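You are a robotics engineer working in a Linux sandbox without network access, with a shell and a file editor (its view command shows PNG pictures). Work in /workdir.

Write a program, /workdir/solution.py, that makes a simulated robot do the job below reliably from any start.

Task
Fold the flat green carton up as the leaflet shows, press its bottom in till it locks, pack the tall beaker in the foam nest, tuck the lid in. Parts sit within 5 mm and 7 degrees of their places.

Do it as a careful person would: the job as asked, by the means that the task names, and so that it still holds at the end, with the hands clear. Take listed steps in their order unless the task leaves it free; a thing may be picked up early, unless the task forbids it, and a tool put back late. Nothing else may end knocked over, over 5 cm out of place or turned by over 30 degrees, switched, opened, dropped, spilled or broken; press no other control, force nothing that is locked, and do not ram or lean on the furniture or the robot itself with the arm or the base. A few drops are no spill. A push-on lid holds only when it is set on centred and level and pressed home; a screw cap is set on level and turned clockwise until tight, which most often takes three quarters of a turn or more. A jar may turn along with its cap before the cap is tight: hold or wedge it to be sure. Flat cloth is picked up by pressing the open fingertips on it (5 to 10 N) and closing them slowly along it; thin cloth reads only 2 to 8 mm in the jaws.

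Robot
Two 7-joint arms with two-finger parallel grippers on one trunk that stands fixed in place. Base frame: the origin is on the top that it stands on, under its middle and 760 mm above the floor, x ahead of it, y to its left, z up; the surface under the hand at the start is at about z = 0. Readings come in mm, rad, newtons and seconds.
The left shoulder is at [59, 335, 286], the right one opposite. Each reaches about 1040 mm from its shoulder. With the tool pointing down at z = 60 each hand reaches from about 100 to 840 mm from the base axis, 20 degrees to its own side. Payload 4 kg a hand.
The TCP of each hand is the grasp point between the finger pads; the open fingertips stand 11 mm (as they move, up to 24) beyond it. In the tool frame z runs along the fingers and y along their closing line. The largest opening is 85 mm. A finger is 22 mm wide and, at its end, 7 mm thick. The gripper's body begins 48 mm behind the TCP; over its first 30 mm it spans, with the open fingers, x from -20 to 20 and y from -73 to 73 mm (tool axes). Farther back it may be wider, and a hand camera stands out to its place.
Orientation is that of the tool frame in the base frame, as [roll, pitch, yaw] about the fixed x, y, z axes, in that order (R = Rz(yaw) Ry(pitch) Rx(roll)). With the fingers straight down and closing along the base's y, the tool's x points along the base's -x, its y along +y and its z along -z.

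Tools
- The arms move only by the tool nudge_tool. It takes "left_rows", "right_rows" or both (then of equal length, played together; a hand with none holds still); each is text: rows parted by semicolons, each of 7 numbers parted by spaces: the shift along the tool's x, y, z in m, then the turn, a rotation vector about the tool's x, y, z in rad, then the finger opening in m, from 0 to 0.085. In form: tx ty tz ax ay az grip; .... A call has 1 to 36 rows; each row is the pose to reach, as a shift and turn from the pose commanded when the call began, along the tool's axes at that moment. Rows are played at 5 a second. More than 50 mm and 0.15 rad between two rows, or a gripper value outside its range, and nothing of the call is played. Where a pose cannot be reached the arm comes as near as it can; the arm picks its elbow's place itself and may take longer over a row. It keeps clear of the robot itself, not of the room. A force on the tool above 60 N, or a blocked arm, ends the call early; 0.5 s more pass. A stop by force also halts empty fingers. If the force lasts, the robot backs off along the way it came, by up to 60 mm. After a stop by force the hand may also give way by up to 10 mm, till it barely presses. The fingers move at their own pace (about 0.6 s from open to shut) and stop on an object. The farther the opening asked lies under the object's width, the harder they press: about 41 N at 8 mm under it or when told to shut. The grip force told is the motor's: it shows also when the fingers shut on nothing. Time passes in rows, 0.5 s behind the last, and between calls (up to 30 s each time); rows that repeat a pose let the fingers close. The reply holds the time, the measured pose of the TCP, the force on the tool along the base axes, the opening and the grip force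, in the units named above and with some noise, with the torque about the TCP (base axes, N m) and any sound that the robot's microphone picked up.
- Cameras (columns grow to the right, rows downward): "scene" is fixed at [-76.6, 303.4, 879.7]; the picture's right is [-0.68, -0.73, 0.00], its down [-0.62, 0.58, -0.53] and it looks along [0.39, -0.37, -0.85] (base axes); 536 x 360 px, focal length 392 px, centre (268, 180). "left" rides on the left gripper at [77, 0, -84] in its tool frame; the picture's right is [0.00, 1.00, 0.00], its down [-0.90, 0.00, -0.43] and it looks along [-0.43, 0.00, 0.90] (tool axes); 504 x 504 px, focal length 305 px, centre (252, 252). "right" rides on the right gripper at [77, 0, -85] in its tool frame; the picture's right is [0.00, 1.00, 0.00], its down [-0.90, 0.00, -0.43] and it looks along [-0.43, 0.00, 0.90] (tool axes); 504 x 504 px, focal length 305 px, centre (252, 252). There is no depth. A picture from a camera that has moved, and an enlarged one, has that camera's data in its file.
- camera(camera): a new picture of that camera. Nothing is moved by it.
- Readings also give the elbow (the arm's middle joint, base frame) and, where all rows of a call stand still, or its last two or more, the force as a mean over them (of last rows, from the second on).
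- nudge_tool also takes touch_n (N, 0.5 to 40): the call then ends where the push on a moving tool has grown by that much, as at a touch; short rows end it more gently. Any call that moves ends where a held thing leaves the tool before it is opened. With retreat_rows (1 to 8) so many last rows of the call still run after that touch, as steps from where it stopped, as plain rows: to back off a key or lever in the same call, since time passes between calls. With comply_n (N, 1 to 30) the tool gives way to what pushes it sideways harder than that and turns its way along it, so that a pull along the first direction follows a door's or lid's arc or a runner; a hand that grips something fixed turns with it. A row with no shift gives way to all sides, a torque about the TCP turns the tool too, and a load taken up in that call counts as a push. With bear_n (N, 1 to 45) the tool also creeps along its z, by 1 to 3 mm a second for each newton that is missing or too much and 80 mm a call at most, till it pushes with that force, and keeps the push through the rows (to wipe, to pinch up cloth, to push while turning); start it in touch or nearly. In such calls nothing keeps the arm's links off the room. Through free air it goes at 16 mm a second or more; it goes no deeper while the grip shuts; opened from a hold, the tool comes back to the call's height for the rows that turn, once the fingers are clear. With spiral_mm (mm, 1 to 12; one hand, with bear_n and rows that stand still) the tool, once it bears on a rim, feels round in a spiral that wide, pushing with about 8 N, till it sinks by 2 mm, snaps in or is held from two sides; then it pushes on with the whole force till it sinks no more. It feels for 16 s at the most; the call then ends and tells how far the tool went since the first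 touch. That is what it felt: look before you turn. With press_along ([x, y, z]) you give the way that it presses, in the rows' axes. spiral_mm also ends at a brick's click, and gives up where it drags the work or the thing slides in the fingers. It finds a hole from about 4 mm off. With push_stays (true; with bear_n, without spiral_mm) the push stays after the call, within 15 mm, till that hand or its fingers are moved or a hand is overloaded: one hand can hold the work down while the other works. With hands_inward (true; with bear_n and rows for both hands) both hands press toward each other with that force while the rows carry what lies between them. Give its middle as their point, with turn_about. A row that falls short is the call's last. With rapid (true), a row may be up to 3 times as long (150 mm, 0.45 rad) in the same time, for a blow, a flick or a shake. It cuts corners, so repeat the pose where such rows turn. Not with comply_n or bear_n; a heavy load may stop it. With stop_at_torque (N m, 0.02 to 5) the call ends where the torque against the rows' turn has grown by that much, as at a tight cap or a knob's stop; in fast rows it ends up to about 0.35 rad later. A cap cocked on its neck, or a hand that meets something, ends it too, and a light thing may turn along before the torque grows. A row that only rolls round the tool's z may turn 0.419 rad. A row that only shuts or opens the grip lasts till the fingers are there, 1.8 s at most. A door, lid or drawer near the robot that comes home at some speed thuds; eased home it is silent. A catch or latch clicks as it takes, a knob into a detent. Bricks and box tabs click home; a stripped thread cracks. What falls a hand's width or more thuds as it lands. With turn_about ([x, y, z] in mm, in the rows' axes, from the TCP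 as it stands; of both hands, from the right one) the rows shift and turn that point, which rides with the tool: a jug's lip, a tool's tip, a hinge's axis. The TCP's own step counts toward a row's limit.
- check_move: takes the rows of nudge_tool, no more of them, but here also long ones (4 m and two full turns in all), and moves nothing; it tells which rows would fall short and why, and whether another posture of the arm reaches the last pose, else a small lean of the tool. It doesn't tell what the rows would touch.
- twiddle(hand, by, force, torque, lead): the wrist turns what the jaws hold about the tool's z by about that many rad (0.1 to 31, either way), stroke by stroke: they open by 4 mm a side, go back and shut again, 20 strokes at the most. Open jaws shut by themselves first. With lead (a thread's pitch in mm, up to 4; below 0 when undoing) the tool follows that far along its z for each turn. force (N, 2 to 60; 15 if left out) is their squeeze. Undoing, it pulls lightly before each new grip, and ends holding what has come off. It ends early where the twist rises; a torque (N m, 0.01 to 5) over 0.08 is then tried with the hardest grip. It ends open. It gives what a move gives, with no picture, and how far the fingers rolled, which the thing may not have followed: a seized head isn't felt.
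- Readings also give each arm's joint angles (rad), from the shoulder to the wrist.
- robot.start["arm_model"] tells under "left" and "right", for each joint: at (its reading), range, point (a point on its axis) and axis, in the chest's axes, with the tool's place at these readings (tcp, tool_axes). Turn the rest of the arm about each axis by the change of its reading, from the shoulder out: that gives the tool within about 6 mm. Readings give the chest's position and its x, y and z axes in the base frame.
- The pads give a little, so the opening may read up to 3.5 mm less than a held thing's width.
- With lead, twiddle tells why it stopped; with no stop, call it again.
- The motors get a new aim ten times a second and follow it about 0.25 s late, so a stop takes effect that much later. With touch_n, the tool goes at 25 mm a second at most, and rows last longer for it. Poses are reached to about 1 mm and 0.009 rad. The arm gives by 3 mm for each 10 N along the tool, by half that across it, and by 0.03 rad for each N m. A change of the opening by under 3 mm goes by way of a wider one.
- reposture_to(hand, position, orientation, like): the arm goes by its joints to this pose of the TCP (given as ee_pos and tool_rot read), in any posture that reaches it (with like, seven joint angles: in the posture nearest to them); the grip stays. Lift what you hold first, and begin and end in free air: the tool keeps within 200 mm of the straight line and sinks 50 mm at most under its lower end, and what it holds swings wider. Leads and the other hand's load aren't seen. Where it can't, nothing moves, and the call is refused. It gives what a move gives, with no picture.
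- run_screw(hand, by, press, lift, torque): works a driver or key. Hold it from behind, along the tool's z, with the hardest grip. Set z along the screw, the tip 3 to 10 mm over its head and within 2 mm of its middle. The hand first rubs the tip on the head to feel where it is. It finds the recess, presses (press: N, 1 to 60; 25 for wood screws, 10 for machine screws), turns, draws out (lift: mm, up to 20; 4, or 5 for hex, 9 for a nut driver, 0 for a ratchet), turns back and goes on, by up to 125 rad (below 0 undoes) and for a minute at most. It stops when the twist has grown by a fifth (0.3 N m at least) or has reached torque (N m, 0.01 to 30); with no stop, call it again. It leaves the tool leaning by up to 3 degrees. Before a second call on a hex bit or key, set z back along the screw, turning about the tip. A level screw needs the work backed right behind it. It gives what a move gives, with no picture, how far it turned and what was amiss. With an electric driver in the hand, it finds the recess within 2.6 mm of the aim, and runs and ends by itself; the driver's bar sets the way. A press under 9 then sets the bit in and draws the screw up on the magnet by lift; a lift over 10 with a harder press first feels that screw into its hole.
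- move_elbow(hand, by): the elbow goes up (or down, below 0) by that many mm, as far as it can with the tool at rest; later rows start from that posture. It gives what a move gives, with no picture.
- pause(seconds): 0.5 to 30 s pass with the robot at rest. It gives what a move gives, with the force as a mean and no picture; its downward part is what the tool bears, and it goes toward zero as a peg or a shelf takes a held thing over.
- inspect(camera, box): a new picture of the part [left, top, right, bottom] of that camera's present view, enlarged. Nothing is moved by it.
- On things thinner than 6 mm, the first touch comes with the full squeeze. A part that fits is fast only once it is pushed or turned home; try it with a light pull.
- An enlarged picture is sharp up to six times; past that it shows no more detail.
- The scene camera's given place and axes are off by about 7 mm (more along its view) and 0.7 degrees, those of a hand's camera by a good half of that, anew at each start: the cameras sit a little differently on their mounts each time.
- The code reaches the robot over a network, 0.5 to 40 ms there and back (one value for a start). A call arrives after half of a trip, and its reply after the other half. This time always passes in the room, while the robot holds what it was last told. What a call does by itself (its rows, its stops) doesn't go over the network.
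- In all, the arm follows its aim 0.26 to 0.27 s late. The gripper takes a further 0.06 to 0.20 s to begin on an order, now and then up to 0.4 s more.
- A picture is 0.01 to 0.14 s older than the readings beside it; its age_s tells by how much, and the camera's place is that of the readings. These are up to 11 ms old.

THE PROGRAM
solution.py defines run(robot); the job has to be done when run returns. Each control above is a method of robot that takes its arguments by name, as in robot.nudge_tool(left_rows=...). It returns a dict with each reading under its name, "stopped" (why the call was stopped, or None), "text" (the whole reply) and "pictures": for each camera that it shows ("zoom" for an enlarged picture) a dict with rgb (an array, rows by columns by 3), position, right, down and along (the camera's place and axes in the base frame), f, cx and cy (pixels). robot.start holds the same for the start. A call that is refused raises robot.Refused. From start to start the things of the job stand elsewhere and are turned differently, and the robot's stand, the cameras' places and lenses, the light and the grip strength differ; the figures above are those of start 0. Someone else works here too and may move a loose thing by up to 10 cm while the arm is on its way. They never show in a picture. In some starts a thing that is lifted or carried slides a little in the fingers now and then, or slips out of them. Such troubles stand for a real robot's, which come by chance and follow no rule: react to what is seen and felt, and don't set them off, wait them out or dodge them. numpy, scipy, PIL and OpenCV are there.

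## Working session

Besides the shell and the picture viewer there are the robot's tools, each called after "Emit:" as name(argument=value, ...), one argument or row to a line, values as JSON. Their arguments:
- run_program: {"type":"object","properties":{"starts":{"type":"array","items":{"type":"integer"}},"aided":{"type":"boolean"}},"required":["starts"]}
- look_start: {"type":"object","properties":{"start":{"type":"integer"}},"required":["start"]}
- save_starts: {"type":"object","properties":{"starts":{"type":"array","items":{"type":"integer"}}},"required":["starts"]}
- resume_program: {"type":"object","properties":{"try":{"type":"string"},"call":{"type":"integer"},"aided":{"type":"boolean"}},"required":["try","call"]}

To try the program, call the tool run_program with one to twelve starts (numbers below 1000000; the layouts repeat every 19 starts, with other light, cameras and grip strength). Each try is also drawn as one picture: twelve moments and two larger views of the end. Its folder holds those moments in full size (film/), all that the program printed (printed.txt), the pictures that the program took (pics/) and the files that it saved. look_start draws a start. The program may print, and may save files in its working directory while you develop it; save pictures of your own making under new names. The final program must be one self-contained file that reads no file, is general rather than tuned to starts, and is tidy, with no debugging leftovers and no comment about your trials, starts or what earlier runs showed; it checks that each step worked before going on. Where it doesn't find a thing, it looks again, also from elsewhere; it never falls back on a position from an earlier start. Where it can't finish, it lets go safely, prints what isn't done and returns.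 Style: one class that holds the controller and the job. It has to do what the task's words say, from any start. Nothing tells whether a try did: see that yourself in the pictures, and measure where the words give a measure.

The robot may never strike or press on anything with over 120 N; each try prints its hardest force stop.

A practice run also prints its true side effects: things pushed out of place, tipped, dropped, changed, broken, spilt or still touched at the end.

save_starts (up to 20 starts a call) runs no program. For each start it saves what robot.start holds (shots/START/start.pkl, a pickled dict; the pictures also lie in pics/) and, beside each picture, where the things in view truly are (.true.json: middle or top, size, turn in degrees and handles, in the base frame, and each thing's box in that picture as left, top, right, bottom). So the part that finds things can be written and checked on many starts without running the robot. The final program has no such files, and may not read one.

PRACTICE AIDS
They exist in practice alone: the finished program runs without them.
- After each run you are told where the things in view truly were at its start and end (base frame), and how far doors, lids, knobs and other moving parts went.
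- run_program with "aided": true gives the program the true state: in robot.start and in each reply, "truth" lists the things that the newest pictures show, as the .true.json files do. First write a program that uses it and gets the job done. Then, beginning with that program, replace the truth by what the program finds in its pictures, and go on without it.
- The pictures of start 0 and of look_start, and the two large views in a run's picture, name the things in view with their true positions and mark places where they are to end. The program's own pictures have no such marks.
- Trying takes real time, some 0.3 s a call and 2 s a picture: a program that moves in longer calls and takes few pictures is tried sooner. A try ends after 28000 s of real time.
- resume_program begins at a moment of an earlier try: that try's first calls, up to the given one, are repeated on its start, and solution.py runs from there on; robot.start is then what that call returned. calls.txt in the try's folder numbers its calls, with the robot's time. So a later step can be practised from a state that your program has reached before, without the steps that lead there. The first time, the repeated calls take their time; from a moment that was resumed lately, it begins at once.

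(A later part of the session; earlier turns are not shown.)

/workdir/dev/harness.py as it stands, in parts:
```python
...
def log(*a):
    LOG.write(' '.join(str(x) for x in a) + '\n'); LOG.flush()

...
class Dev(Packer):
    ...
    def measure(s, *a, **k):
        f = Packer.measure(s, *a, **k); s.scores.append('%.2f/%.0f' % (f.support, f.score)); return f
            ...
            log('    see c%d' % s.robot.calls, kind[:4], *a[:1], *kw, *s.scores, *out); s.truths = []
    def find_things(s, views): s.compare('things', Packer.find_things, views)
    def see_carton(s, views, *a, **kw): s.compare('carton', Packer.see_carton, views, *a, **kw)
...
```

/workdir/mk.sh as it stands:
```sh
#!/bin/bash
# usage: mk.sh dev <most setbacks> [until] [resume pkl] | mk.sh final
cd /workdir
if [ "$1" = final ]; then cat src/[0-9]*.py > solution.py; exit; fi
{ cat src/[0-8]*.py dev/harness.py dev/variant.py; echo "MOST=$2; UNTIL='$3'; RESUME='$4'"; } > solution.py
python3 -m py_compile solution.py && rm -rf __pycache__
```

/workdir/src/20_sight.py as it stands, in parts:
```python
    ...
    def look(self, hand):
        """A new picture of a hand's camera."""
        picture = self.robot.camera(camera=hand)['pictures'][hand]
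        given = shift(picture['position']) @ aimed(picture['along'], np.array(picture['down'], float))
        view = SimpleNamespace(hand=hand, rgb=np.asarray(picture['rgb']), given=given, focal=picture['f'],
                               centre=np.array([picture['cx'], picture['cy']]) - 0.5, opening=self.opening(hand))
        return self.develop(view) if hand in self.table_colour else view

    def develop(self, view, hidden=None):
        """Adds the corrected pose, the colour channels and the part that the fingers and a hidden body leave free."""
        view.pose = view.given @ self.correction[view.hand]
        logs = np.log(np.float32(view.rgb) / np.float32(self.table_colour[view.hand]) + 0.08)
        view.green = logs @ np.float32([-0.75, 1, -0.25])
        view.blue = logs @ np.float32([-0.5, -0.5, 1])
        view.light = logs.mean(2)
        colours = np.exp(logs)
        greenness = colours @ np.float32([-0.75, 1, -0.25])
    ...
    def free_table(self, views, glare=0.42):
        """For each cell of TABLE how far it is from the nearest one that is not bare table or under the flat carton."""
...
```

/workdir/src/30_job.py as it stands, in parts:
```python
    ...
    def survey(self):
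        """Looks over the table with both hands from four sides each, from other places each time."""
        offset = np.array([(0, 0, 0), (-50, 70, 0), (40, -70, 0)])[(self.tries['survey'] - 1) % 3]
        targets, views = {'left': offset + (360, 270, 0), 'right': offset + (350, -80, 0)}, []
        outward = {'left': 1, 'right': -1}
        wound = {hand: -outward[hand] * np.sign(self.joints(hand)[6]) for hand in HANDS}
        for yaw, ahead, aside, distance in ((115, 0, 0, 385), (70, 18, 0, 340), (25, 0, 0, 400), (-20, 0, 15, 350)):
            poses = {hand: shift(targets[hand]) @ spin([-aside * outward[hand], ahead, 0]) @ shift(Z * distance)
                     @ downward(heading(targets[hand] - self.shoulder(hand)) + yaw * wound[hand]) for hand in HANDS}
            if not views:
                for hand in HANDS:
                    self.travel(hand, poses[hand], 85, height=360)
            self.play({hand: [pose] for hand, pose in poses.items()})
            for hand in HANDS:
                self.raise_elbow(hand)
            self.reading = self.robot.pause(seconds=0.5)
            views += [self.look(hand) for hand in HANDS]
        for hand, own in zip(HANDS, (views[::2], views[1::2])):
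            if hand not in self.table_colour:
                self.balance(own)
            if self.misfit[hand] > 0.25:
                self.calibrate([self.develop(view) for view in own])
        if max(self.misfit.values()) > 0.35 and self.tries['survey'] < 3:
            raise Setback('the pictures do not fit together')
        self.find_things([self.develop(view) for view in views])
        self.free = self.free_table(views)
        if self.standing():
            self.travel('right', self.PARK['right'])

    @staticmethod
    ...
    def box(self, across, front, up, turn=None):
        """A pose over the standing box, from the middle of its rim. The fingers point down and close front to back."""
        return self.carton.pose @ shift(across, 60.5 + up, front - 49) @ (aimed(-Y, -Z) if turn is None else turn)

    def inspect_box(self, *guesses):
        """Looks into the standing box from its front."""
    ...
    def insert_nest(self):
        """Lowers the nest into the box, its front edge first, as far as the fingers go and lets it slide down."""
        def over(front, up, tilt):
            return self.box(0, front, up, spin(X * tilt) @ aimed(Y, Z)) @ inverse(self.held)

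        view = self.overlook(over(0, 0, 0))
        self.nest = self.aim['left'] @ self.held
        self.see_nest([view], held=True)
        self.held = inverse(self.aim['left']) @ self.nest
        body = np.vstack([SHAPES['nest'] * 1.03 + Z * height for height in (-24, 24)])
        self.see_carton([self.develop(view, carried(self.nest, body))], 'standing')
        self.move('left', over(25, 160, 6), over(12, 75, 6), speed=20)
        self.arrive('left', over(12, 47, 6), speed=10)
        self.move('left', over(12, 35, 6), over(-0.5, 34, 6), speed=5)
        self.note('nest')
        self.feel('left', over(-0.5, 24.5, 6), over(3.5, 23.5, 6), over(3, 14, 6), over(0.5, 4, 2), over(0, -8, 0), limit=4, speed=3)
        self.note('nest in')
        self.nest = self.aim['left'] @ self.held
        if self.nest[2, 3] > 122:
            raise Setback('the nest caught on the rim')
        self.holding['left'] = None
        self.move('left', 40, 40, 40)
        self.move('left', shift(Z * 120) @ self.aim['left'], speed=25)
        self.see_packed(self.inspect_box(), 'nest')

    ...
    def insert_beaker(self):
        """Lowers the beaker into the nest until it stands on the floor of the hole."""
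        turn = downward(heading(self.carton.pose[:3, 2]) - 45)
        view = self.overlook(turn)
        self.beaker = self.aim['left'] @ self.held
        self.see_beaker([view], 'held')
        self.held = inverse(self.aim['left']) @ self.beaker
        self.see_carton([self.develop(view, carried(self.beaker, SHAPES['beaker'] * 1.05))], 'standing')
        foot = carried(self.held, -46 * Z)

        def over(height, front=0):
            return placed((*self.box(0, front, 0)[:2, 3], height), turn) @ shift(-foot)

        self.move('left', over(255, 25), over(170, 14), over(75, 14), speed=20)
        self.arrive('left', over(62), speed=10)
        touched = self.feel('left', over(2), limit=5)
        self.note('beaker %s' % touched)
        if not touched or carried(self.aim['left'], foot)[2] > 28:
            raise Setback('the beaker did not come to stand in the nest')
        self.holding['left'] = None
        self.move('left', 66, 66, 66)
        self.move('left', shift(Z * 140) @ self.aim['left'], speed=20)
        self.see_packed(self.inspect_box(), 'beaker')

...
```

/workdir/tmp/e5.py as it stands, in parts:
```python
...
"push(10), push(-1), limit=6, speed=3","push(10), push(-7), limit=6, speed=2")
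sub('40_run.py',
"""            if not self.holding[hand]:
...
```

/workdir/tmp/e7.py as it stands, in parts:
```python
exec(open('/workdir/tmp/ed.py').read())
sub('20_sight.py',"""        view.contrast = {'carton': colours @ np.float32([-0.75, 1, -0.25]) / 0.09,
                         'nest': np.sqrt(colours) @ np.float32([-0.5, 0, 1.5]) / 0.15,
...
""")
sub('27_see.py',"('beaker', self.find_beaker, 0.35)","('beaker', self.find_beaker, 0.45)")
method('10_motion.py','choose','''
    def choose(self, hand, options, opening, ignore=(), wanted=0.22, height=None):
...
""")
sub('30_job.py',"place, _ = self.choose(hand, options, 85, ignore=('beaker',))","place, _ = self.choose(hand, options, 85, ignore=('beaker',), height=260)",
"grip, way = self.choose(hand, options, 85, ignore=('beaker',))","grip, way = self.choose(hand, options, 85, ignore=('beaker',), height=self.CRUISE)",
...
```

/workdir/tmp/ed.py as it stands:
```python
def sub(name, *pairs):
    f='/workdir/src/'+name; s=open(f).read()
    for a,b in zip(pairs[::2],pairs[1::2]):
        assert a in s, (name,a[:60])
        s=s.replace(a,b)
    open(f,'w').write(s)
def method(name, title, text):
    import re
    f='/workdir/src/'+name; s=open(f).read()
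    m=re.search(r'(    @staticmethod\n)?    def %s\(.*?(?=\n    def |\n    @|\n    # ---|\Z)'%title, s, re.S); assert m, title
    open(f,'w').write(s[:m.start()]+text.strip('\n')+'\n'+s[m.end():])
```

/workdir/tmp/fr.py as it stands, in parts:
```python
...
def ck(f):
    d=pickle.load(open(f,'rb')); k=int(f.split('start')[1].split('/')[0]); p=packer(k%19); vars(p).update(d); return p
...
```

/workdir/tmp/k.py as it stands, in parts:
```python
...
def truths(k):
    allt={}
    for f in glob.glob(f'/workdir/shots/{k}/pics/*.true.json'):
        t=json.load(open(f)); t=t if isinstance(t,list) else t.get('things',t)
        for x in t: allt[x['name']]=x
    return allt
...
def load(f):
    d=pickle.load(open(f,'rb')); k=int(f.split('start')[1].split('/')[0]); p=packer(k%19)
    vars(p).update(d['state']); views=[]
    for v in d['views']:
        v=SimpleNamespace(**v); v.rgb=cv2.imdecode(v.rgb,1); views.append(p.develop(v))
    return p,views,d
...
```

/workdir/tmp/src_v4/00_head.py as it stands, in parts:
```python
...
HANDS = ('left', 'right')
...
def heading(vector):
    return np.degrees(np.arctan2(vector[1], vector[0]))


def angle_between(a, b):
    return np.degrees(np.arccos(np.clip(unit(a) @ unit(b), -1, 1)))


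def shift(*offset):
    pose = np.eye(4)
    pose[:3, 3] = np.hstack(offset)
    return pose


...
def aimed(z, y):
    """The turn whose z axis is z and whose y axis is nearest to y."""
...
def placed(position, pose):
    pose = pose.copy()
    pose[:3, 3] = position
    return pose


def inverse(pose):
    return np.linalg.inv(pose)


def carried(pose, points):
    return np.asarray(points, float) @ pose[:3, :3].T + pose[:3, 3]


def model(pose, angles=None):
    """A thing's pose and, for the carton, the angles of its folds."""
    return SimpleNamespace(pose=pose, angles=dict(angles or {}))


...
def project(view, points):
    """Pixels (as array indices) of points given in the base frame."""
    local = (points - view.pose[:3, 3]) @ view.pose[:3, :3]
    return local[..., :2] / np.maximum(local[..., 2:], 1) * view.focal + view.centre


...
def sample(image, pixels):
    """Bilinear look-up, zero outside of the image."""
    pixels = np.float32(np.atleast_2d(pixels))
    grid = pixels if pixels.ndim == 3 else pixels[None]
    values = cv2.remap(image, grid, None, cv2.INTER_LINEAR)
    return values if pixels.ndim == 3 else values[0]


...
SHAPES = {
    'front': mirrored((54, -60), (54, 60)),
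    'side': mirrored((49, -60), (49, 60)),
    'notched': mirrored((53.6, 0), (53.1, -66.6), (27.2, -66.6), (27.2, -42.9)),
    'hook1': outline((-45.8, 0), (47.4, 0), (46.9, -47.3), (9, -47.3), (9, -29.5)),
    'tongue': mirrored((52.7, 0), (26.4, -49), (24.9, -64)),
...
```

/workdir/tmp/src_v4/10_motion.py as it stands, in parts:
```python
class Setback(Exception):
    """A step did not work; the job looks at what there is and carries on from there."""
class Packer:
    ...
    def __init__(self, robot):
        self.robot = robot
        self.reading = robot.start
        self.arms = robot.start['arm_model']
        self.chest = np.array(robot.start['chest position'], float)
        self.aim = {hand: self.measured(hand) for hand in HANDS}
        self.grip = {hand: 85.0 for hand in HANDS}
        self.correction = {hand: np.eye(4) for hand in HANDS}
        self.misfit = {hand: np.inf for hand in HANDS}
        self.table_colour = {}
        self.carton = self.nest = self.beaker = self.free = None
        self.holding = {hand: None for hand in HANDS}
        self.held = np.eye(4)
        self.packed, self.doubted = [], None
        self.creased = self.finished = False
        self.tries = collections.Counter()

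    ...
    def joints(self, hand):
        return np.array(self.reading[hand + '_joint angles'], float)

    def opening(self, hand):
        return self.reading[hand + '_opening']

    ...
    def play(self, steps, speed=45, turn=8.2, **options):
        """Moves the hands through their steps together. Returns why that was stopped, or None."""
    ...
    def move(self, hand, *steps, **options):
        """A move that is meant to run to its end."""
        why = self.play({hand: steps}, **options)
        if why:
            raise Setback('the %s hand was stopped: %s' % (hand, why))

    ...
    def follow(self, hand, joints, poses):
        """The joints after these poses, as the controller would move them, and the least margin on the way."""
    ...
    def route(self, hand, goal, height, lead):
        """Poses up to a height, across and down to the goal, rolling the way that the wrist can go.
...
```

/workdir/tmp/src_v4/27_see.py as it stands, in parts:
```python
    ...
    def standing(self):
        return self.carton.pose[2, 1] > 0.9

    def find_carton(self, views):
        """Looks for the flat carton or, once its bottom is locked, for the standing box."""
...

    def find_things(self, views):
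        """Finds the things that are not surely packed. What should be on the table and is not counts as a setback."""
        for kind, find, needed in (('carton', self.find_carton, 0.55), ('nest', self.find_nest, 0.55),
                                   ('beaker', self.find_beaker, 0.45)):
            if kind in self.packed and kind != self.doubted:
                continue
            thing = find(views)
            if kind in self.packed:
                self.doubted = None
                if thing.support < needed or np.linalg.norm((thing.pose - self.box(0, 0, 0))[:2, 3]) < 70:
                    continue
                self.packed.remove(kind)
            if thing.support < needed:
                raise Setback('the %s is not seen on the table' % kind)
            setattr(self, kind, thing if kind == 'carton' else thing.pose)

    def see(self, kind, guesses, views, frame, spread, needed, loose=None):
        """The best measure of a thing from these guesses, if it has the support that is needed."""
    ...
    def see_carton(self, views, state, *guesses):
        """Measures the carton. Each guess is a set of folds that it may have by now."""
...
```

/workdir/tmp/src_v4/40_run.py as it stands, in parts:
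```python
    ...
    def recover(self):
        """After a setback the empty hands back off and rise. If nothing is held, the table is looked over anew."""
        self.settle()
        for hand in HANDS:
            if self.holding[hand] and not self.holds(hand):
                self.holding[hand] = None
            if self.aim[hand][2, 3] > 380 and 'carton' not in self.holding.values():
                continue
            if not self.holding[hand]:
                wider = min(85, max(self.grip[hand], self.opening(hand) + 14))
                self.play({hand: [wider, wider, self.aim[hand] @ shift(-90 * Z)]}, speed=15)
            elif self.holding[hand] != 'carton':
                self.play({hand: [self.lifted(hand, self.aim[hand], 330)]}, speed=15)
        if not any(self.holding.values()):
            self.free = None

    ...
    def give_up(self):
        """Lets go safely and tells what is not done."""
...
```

Emit:
resume_program(
  try="047_start2030",
  call=150,
  aided=true,
)

```text
start 2030: the program ran to its end; ended at 301 s after 22 calls; force stops 0; side effects: none; picture: runs/050_start2030/film.png
truly, at the start (base frame, mm): green beaker carton middle [205.0, 151.0, 0.0], turned -2.0 degrees; foam nest middle [202.0, -112.0, 32.0], turned 101.0 degrees; tall beaker middle [303.0, -68.0, 54.0], turned -70.0 degrees; front wall middle [568.0, -71.0, 178.0], turned to 90.0 degrees (shut 0.0, open 90.0); first dust flap middle [614.0, -106.0, 242.0], turned to 80.0 degrees (shut 90.0, open 0.0); lid middle [622.0, -72.0, 259.0], turned to 67.0 degrees (shut 90.0, open -15.0); second dust flap middle [616.0, -37.0, 242.0], turned to 80.0 degrees (shut 90.0, open 0.0); tuck flap middle [562.0, -65.0, 111.0], turned to 58.0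 degrees (shut 90.0, open 0.0); tuck flap middle [557.0, 163.0, 235.0], turned to 63.0 degrees (shut 90.0, open 0.0); side wall middle [617.0, -126.0, 179.0], turned to 90.0 degrees (shut 0.0, open 90.0); second dust flap middle [608.0, 197.0, 239.0], turned to 88.5 degrees (shut 90.0, open 0.0); front wall middle [566.0, 46.0, 178.0], turned to 89.9 degrees (shut 0.0, open 90.0); notched bottom flap middle [598.0, -71.0, 123.0], turned to 89.8 degrees (shut 90.0, open 0.0); other side wall middle [619.0, -17.0, 179.0], turned to 90.0 degrees (shut 0.0, open 90.0); side wall middle [616.0, -9.0, 179.0], turned to 89.9 degrees (shut 0.0, open 90.0); tuck flap middle [570.0, 285.0, 133.0], turned to 86.0 degrees (shut 90.0, open 0.0)
truly, at the end (base frame, mm): green beaker carton middle [386.0, 159.0, 60.0], turned -179.0 degrees; foam nest middle [384.0, 209.0, 28.0], turned 2.0 degrees; tall beaker middle [303.0, -68.0, 54.0], turned -70.0 degrees; green beaker carton tuck flap middle [386.0, 152.0, 227.0], turned to -0.9 degrees (shut 90.0, open 0.0); green beaker carton lid middle [386.0, 156.0, 169.0], turned to -3.8 degrees (shut 90.0, open 0.0); green beaker carton second dust flap middle [445.0, 212.0, 138.0], turned to -17.3 degrees (shut 90.0, open 0.0); green beaker carton first dust flap middle [324.0, 210.0, 138.0], turned to -17.2 degrees (shut 90.0, open 0.0); tuck flap middle [557.0, 163.0, 235.0], turned to 63.0 degrees (shut 90.0, open 0.0); front wall middle [561.0, 163.0, 178.0], turned to 89.9 degrees (shut 0.0, open 90.0); lid middle [610.0, 163.0, 242.0], turned to 87.2 degrees (shut 90.0, open -15.0); green beaker carton front wall middle [383.0, 258.0, 58.0], turned to 89.0 degrees (shut 90.0, open 4.0); tuck flap middle [570.0, 285.0, 133.0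], turned to 86.0 degrees (shut 90.0, open 0.0); other side wall middle [611.0, 217.0, 180.0], turned to 89.9 degrees (shut 0.0, open 90.0); green beaker carton other side wall middle [439.0, 209.0, 59.0], turned to 89.0 degrees (shut 90.0, open 4.0); green beaker carton side wall middle [330.0, 208.0, 59.0], turned to 89.0 degrees (shut 90.0, open 4.0); tuck flap middle [570.0, 46.0, 267.0], turned to 87.0 degrees (shut 90.0, open 0.0)
truly, parts that move: front wall turns from 0 (shut) to 90 (open) degrees: 90 at the start, 90 to 90 on the way, 90 at the end; first dust flap turns from 90 (shut) to 0 (open) degrees: 80 at the start, 80 to 80 on the way, 80 at the end; lid turns from 90 (shut) to -15 (open) degrees: 67 at the start, 67 to 87.2 on the way, 87.2 at the end; second dust flap turns from 90 (shut) to 0 (open) degrees: 80 at the start, 80 to 80 on the way, 80 at the end; tuck flap turns from 90 (shut) to 0 (open) degrees: 58 at the start, 58 to 58 on the way, 58 at the end; tuck flap turns from 90 (shut) to 0 (open) degrees: 63 at the start, 63 to 63 on the way, 63 at the end; side wall turns from 0 (shut) to 90 (open) degrees: 90 at the start, 90 to 90 on the way, 90 at the end; second dust flap turns from 90 (shut) to 0 (open) degrees: 88.5 at the start, 88.5 to 88.5 on the way, 88.5 at the end
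```

```bash
cd /workdir; cat $(ls -d runs/*_start2030 | tail -1)/log.txt | sed -E 's/(dust|hook|notched|tongue|tube)[0-9]?=[-0-9]+ //g' | cut -c1-200
```

```text
insert_nest call 150 t 265.2
    see c154 nest held 0.62/19 moved [ 4. -1.  1.] nest [-0.8  0.6  0.5] -2 1 1
    see c154 cart standing 0.94/96 moved [ 0. -0. -0.]
    nest c159 t284 lid=-3 ([387.0, 162.0, 60.0], -179.0, 90) F [-0.5 -0.2 -0.7] [ 1.4  0.1 -0.2] op 18.0 84.6 ('nest', [386.0, 211.0, 155.0], 7)
    nest in c160 t288 lid=-3 ([387.0, 162.0, 60.0], -179.0, 90) F [ 0.4 -1.1  0.2] [-0.3 -0.1 -0.7] op 18.0 84.6 ('nest', [387.0, 211.0, 113.0], 1)
    g18 nest c161 t289 lid=-4 ([386.0, 159.0, 60.0], -179.0, 90) F [ 0.3 -0.1  0.8] [0.  0.  0.1] op 17.6 84.6 ('nest', [384.0, 209.0, 28.0], 2)
    g22 nest c162 t290 lid=-4 ([386.0, 159.0, 60.0], -179.0, 90) F [-0.2  0.  -0.2] [-0.1  0.  -0.2] op 21.7 84.6 ('nest', [384.0, 209.0, 28.0], 2)
    g26 nest c163 t291 lid=-4 ([386.0, 159.0, 60.0], -179.0, 90) F [ 0.5 -0.   0.1] [-0.1 -0.  -0.1] op 25.6 84.6 ('nest', [384.0, 209.0, 28.0], 2)
    g32 nest c164 t292 lid=-4 ([386.0, 159.0, 60.0], -179.0, 90) F [-0.3  0.  -0.3] [ 0.  -0.2 -0. ] op 31.4 84.6 ('nest', [384.0, 209.0, 28.0], 2)
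    g40 nest c165 t293 lid=-4 ([386.0, 159.0, 60.0], -179.0, 90) F [ 0.1 -0.1  0.2] [ 0.2 -0.3 -0.2] op 39.8 84.6 ('nest', [384.0, 209.0, 28.0], 2)
    up nest c166 t294 lid=-4 ([386.0, 159.0, 60.0], -179.0, 90) F [0.  0.1 0.2] [ 1.  -0.5  1. ] op 39.8 84.6 ('nest', [384.0, 209.0, 28.0], 2)
    up nest c167 t294 lid=-4 ([386.0, 159.0, 60.0], -179.0, 90) F [ 0.3 -0.2  0.3] [ 0.5 -0.3  0. ] op 39.8 84.6 ('nest', [384.0, 209.0, 28.0], 2)
    up nest c168 t295 lid=-4 ([386.0, 159.0, 60.0], -179.0, 90) F [0.2 0.3 0.2] [ 0.3  0.  -0.2] op 39.8 84.6 ('nest', [384.0, 209.0, 28.0], 2)
    see c172 cart standing 0.95/217 moved [ 2.  0. -3.] err [-1.3  0.3  0.4] [ 0. -0. -0.]
pick_beaker call 172 t 301.4
    end nest beaker c172 t301 lid=-4 ([386.0, 159.0, 60.0], -179.0, 90) F [ 0.1  0.1 -0.2] [ 0.3 -0.1 -0.4] op 85.3 84.6 ('nest', [384.0, 209.0, 28.0], 2) ('beaker', [303.0, -68.0, 54.0], 0)
UNFINISHED 301.4
```

```bash
cd /workdir; ls runs/049_start2030/film runs/049_start2030/pics; python3 - <<'E'
from PIL import Image
import glob,numpy as np
fs=sorted(glob.glob('/workdir/runs/049_start2030/film/*.png'))
ims=[Image.open(f).convert('RGB') for f in fs][-8:]
w,h=ims[0].size; print(w,h)
ims=[np.array(i.crop((int(w*.1),0,int(w*.7),int(h*.8)))) for i in ims]
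ims+=[ims[0]*0]*(-len(ims)%4)
Image.fromarray(np.uint8(np.clip((np.vstack([np.hstack(ims[i:i+4]) for i in range(0,len(ims),4)])/255)**.7*270,0,255))).save('/workdir/tmp/a.png')
E
```

```text
runs/049_start2030/film:
00_264s.png
01_264s.png
02_264s.png
03_279s.png
04_279s.png
05_279s.png
06_279s.png
07_279s.png
08_279s.png
09_279s.png
10_279s.png
11_279s.png
640 400ls: cannot access 'runs/049_start2030/pics': No such file or directory
```

View /workdir/tmp/a.png

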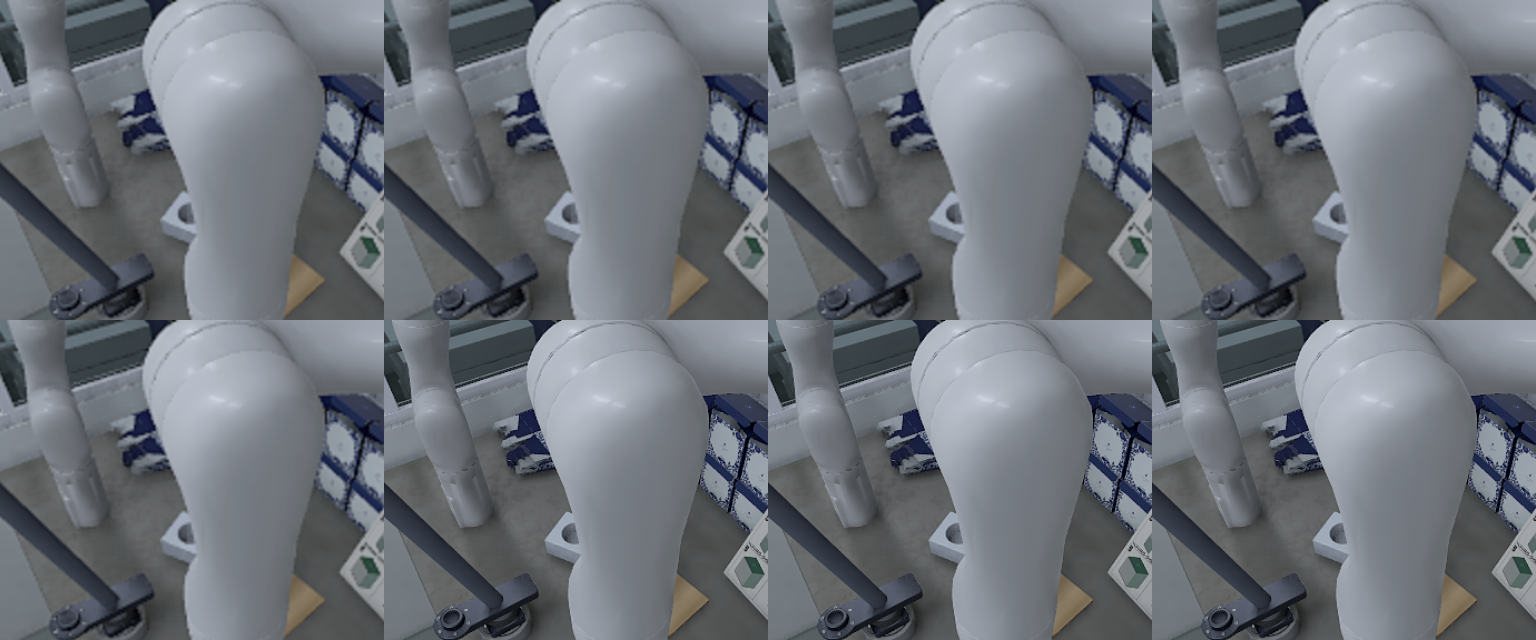

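```bash
cd /workdir; export OMP_NUM_THREADS=1 OPENBLAS_NUM_THREADS=1; cat > tmp/p1.py <<'E'
__name__='x'
exec(open('/workdir/tmp/fr.py').read())
p=ck('/workdir/runs/047_start2030/ckpt_150_insert_nest.pkl')
turn=p.box(0,0,0,aimed(Y,Z))@inverse(p.held)
goal=placed((*p.box(0,0,0)[:2,3],430),turn)@shift(-p.MOUNT[:3,3])
poses,_,_=p.route('left',goal,340,1)
j=p.joints('left'); print(len(poses), p.held.round(2))
for k,q in enumerate(poses):
    j,m=p.follow('left',j,[q])
    if k%3==0 or k==len(poses)-1: print(k,q[:3,3],round(heading(q[:3,0])),round(angle_between(q[:3,2],-Z)),(q@p.held)[:3,3],j.round(2).tolist(),round(m,2))
E
python3 tmp/p1.py
```

```text
42 [[ 0.9  0.  -0.3  2.7]
 [-0.  -1.   0.  37.2]
 [-0.3  0.  -0.9 30.5]
 [ 0.   0.   0.   1. ]]
0 [ 163.9 -111.7  140.7] 101 21 [ 202.2 -112.5  111.5] [1.0, 0.41, -0.43, 2.1, 0.52, 0.34, 2.69] 0.18
3 [ 163.9 -111.7  260.3] 101 21 [ 202.2 -112.5  231.1] [0.75, 0.23, -0.69, 1.89, 0.25, 0.73, 2.96] 0.05
6 [ 167.2 -102.7  341. ] 109 20 [203.7 -99.2 309.7] [0.67, 0.13, -0.72, 1.71, 0.1, 0.99, 2.99] 0.03
9 [177.4 -75.7 344.1] 131 18 [205.1 -60.4 307.8] [0.62, 0.09, -0.66, 1.72, -0.02, 1.04, 2.75] 0.15
12 [187.5 -48.7 347.1] 152 16 [202.6 -24.8 308.1] [0.57, 0.05, -0.6, 1.73, -0.1, 1.11, 2.51] 0.27
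15 [197.6 -21.7 350.1] 173 15 [197.9   6.5 311.1] [0.53, 0.02, -0.54, 1.73, -0.16, 1.18, 2.24] 0.41
18 [207.7   5.3 353.2] -166 14 [193.   32.8 316.5] [0.48, 0.01, -0.49, 1.73, -0.2, 1.26, 1.96] 0.54
21 [217.8  32.2 356.2] -144 13 [190.   54.3 323.6] [0.43, -0.0, -0.44, 1.73, -0.22, 1.34, 1.68] 0.69
24 [227.9  59.2 359.2] -122 13 [190.6  71.7 331.4] [0.39, -0.0, -0.4, 1.72, -0.23, 1.41, 1.38] 0.84
27 [238.   86.2 362.3] -100 13 [195.9  86.5 338.8] [0.34, 0.0, -0.36, 1.71, -0.23, 1.48, 1.08] 0.99
30 [248.1 113.2 365.3] -79 14 [206.5 100.5 344.7] [0.3, 0.01, -0.31, 1.69, -0.22, 1.55, 0.78] 0.98
33 [258.2 140.2 368.4] -58 15 [221.9 115.7 348.3] [0.27, 0.03, -0.27, 1.67, -0.19, 1.62, 0.47] 0.84
36 [268.4 167.2 371.4] -37 17 [241.2 134.  349.5] [0.24, 0.05, -0.23, 1.64, -0.17, 1.68, 0.16] 0.72
39 [278.5 194.2 374.4] -15 19 [262.8 156.8 348.5] [0.22, 0.08, -0.18, 1.62, -0.13, 1.74, -0.15] 0.61
41 [285.2 212.2 376.5] 0 20 [277.6 174.9 347. ] [0.21, 0.1, -0.14, 1.6, -0.11, 1.78, -0.36] 0.53
```

```bash
cd /workdir; export OMP_NUM_THREADS=1 OPENBLAS_NUM_THREADS=1; python3 - <<'E'
exec(open('tmp/ed.py').read())
method('27_see.py','find_things','''
    def find_things(self, views):
        """Finds the carton and, with empty hands, what is not packed yet. Returns what of that is not on the table."""
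        carton, missing = self.find_carton(views), []
        if carton.support < 0.55:
            raise Setback('the carton is not seen on the table')
        self.carton = carton
        for kind, find, needed in (('nest', self.find_nest, 0.55), ('beaker', self.find_beaker, 0.45)):
            if kind not in self.packed and not any(self.holding.values()):
                thing = find(views)
                boxed = self.standing() and np.linalg.norm((thing.pose - self.box(0, 0, 0))[:2, 3]) < 60
                if thing.support < needed or boxed:
                    missing.append(kind)
                else:
                    setattr(self, kind, thing.pose)
        return missing
''')
method('27_see.py','see_packed','''
    def see_packed(self, kind, trusted=False):
        """Checks that the bluish foam, or the beaker's mouth, shows as deep in the box as it should."""
        view = self.inspect_box()
        pose = self.box(0, 0, -94 if kind == 'nest' else -59, aimed(Y, Z))
        if kind == 'nest':
            foam, wall = (np.median(sample(cv2.blur(view.blue, (3, 3)), project(view, np.array(
                [self.box(across, front, up)[:3, 3] for across in range(-44, 45)])))) for front, up in ((-39, -71), (-49, -20)))
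            seen = foam - wall > 0.035
        else:
            seen = self.measure('mouth', model(pose), [view], shift(pose[:3, 3]), (2, 2, 2, 0.3, 0.3, 0.3)).support > 0.3
        if not (seen or trusted):
            raise Setback('the %s is not seen in the box' % kind)
        setattr(self, kind, pose)
        self.packed.append(kind)
''')
sub('10_motion.py',"self.packed, self.doubted = [], None","self.packed, self.released = [], None")
sub('20_sight.py','''    def develop(self, view, hidden=None):''','''    def load(self, hand):
        """Points round the nest or the beaker that a hand holds, or None."""
        if not self.holding[hand]:
            return None
        nest = np.vstack([SHAPES['nest'] + Z * height for height in (-23, 23)])
        return carried(self.aim[hand] @ self.held, 1.04 * (nest if self.holding[hand] == 'nest' else SHAPES['beaker']))

    def develop(self, view, hidden=None):''')
sub('30_job.py',
'''        offset = np.array([(0, 0, 0), (-50, 70, 0), (40, -70, 0)])[(self.tries['survey'] - 1) % 3]
        targets, views = {'left': offset + (360, 270, 0), 'right': offset + (350, -80, 0)}, []
''','''        loaded = any(self.holding.values())
        offset = np.array([(0, 0, 0), (-50, 70, 0), (40, -70, 0)])[(self.tries['survey'] - 1) % 3] + 40 * Z * loaded
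        targets, views, loads = {'left': offset + (360, 270, 0), 'right': offset + (350, -80, 0)}, [], []
''',
"self.travel(hand, poses[hand], 85, height=360)","self.travel(hand, poses[hand], None if self.holding[hand] else 85, height=360)",
"            views += [self.look(hand) for hand in HANDS]\n","            views += [self.look(hand) for hand in HANDS]\n            loads += [self.load(hand) for hand in HANDS]\n",
"if self.misfit[hand] > 0.25:","if self.misfit[hand] > 0.25 and not loaded:",
'''        self.find_things([self.develop(view) for view in views])
        self.free = self.free_table(views)
        if self.standing():
            self.travel('right', self.PARK['right'])
''','''        missing = self.find_things([self.develop(view, load) for view, load in zip(views, loads)])
        self.free = self.free_table(views)
        if self.standing():
            self.travel('right', self.PARK['right'])
        for kind in missing:
            if not self.standing():
                raise Setback('the %s is not seen on the table' % kind)
            self.see_packed(kind, trusted=kind == self.released)
''',
'''        body = np.vstack([SHAPES['nest'] * 1.03 + Z * height for height in (-24, 24)])
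        self.see_carton([self.develop(view, carried(self.nest, body))], 'standing')''',
'''        self.see_carton([self.develop(view, self.load('left'))], 'standing')''',
"self.develop(view, carried(self.beaker, SHAPES['beaker'] * 1.05))","self.develop(view, self.load('left'))",
'''        self.holding['left'] = None
        self.move('left', 40, 40, 40)''','''        self.holding['left'], self.released = None, 'nest'
        self.move('left', 40, 40, 40)''',
'''        self.holding['left'] = None
        self.move('left', 66, 66, 66)''','''        self.holding['left'], self.released = None, 'beaker'
        self.move('left', 66, 66, 66)''',
"self.see_packed(self.inspect_box(), 'nest')","self.see_packed('nest')","self.see_packed(self.inspect_box(), 'beaker')","self.see_packed('beaker')")
sub('40_run.py',"If nothing is held, the table is looked over anew.","Unless the carton is held, the table is looked over anew.",
"        if not any(self.holding.values()):\n","        if 'carton' not in self.holding.values():\n")
E
sed -i 's/def find_things(s, views): s.compare/def find_things(s, views): return s.compare/' dev/harness.py
cat > dev/variant.py <<'E'
import os
def variant(p):
    log('cwd', os.getcwd())
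    t = p.thing('green beaker carton')
    keys = {K: None for K in ()}
    plan = PLANS[min(PLANS, key=lambda k: np.hypot(k[0] - t['centre'][0], k[1] - t['centre'][1]))] if t else PLANS[None]
    log('variant', plan)
    perform, travel = p.perform, p.travel
    def fake_perform(step):
        name = step.__name__
        what = plan.get(name, [None])[0] if plan.get(name) else None
        p.drop = None
        if what:
            plan[name].pop(0); log('  INJECT', name, what)
            if what[0] == 'move':
                if what[1] == 'carton': p.carton.pose = shift(*what[2], 0) @ p.carton.pose
                else: setattr(p, what[1], shift(*what[2], 0) @ getattr(p, what[1]))
            if what[0] == 'drop': p.drop = what
            if what[0] == 'quit':
                p.step = 'give_up'; p.give_up(); raise KeyboardInterrupt
        perform(step)
    def fake_travel(hand, goal, *a, **k):
        if getattr(p, 'drop', None) and p.holding[hand]:
            _, part = p.drop; p.drop = None
            poses = p.route(hand, goal, k.get('height', 300), k.get('lead', 1))[0]
            p.move(hand, *poses[:max(1, int(len(poses) * part))], turn=8.5)
            grip = p.grip[hand]; p.play({hand: [min(85, p.opening(hand) + 25)] * 4 + [grip] * 4})
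            raise Setback('dropped')
        travel(hand, goal, *a, **k)
    p.perform, p.travel = fake_perform, fake_travel
E
python3 - <<'E'
exec(open('/workdir/tmp/k.py').read())
for k in range(19):
    t=truths(k); print(k,[(n[:6],np.int32(t[n]['centre'][:2]).tolist()) for n in ('green beaker carton','foam nest','tall beaker') if n in t])
E
```

```text
0 [('green ', [248, 69]), ('foam n', [198, -94]), ('tall b', [344, -71])]
1 [('green ', [335, 315]), ('foam n', [159, 25]), ('tall b', [333, -46])]
2 [('green ', [291, 129]), ('foam n', [257, -135]), ('tall b', [418, -169])]
3 [('green ', [271, 124]), ('foam n', [241, -90]), ('tall b', [478, -95])]
4 [('green ', [346, 154]), ('foam n', [189, -110]), ('tall b', [320, -261])]
5 [('green ', [228, 299]), ('foam n', [166, -10]), ('tall b', [323, 46])]
6 [('green ', [350, 368]), ('foam n', [226, 38]), ('tall b', [389, 11])]
7 [('green ', [310, 337]), ('foam n', [211, 68]), ('tall b', [371, 66])]
8 [('green ', [366, 385]), ('foam n', [258, 169]), ('tall b', [439, 134])]
9 [('green ', [264, 116]), ('foam n', [228, -182]), ('tall b', [340, -157])]
10 [('green ', [201, 145]), ('foam n', [212, -129]), ('tall b', [326, -71])]
11 [('green ', [293, 244]), ('foam n', [184, -6]), ('tall b', [336, 36])]
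12 [('green ', [367, 103]), ('tall b', [393, -141])]
13 [('green ', [325, 227]), ('foam n', [207, 3]), ('tall b', [366, 45])]
14 [('green ', [250, 344]), ('foam n', [159, 147]), ('tall b', [351, 91])]
15 [('green ', [378, 250]), ('foam n', [275, -30]), ('tall b', [372, 25])]
16 [('foam n', [202, -112]), ('tall b', [303, -68])]
17 [('green ', [349, 408]), ('foam n', [220, 149]), ('tall b', [319, 87])]
18 [('green ', [424, 188]), ('foam n', [211, -56]), ('tall b', [467, -102])]
```

```bash
cd /workdir; cat >> dev/variant.py <<'E'
PLANS = {
 (291,129): dict(pick_carton=[('move','carton',(60,-60))], pick_nest=[('move','nest',(-50,60))], insert_nest=[('move','carton',(50,-45)),('drop',0.6)], pick_beaker=[('move','beaker',(25,20))], insert_beaker=[('move','carton',(-40,60))]),
 (293,244): dict(pick_carton=[('drop',0.2)], insert_beaker=[('drop',0.35)]),
 (350,368): dict(stand_box=[('quit',)]),
 (264,116): dict(insert_nest=[('quit',)]),
 (325,227): dict(flare_flaps=[('move','carton',(-40,-30))], bend_tuck=[('move','carton',(-30,30))], close_lid=[('move','carton',(-40,20))]),
}
E
./mk.sh dev 14
```

```text
(no output)
```

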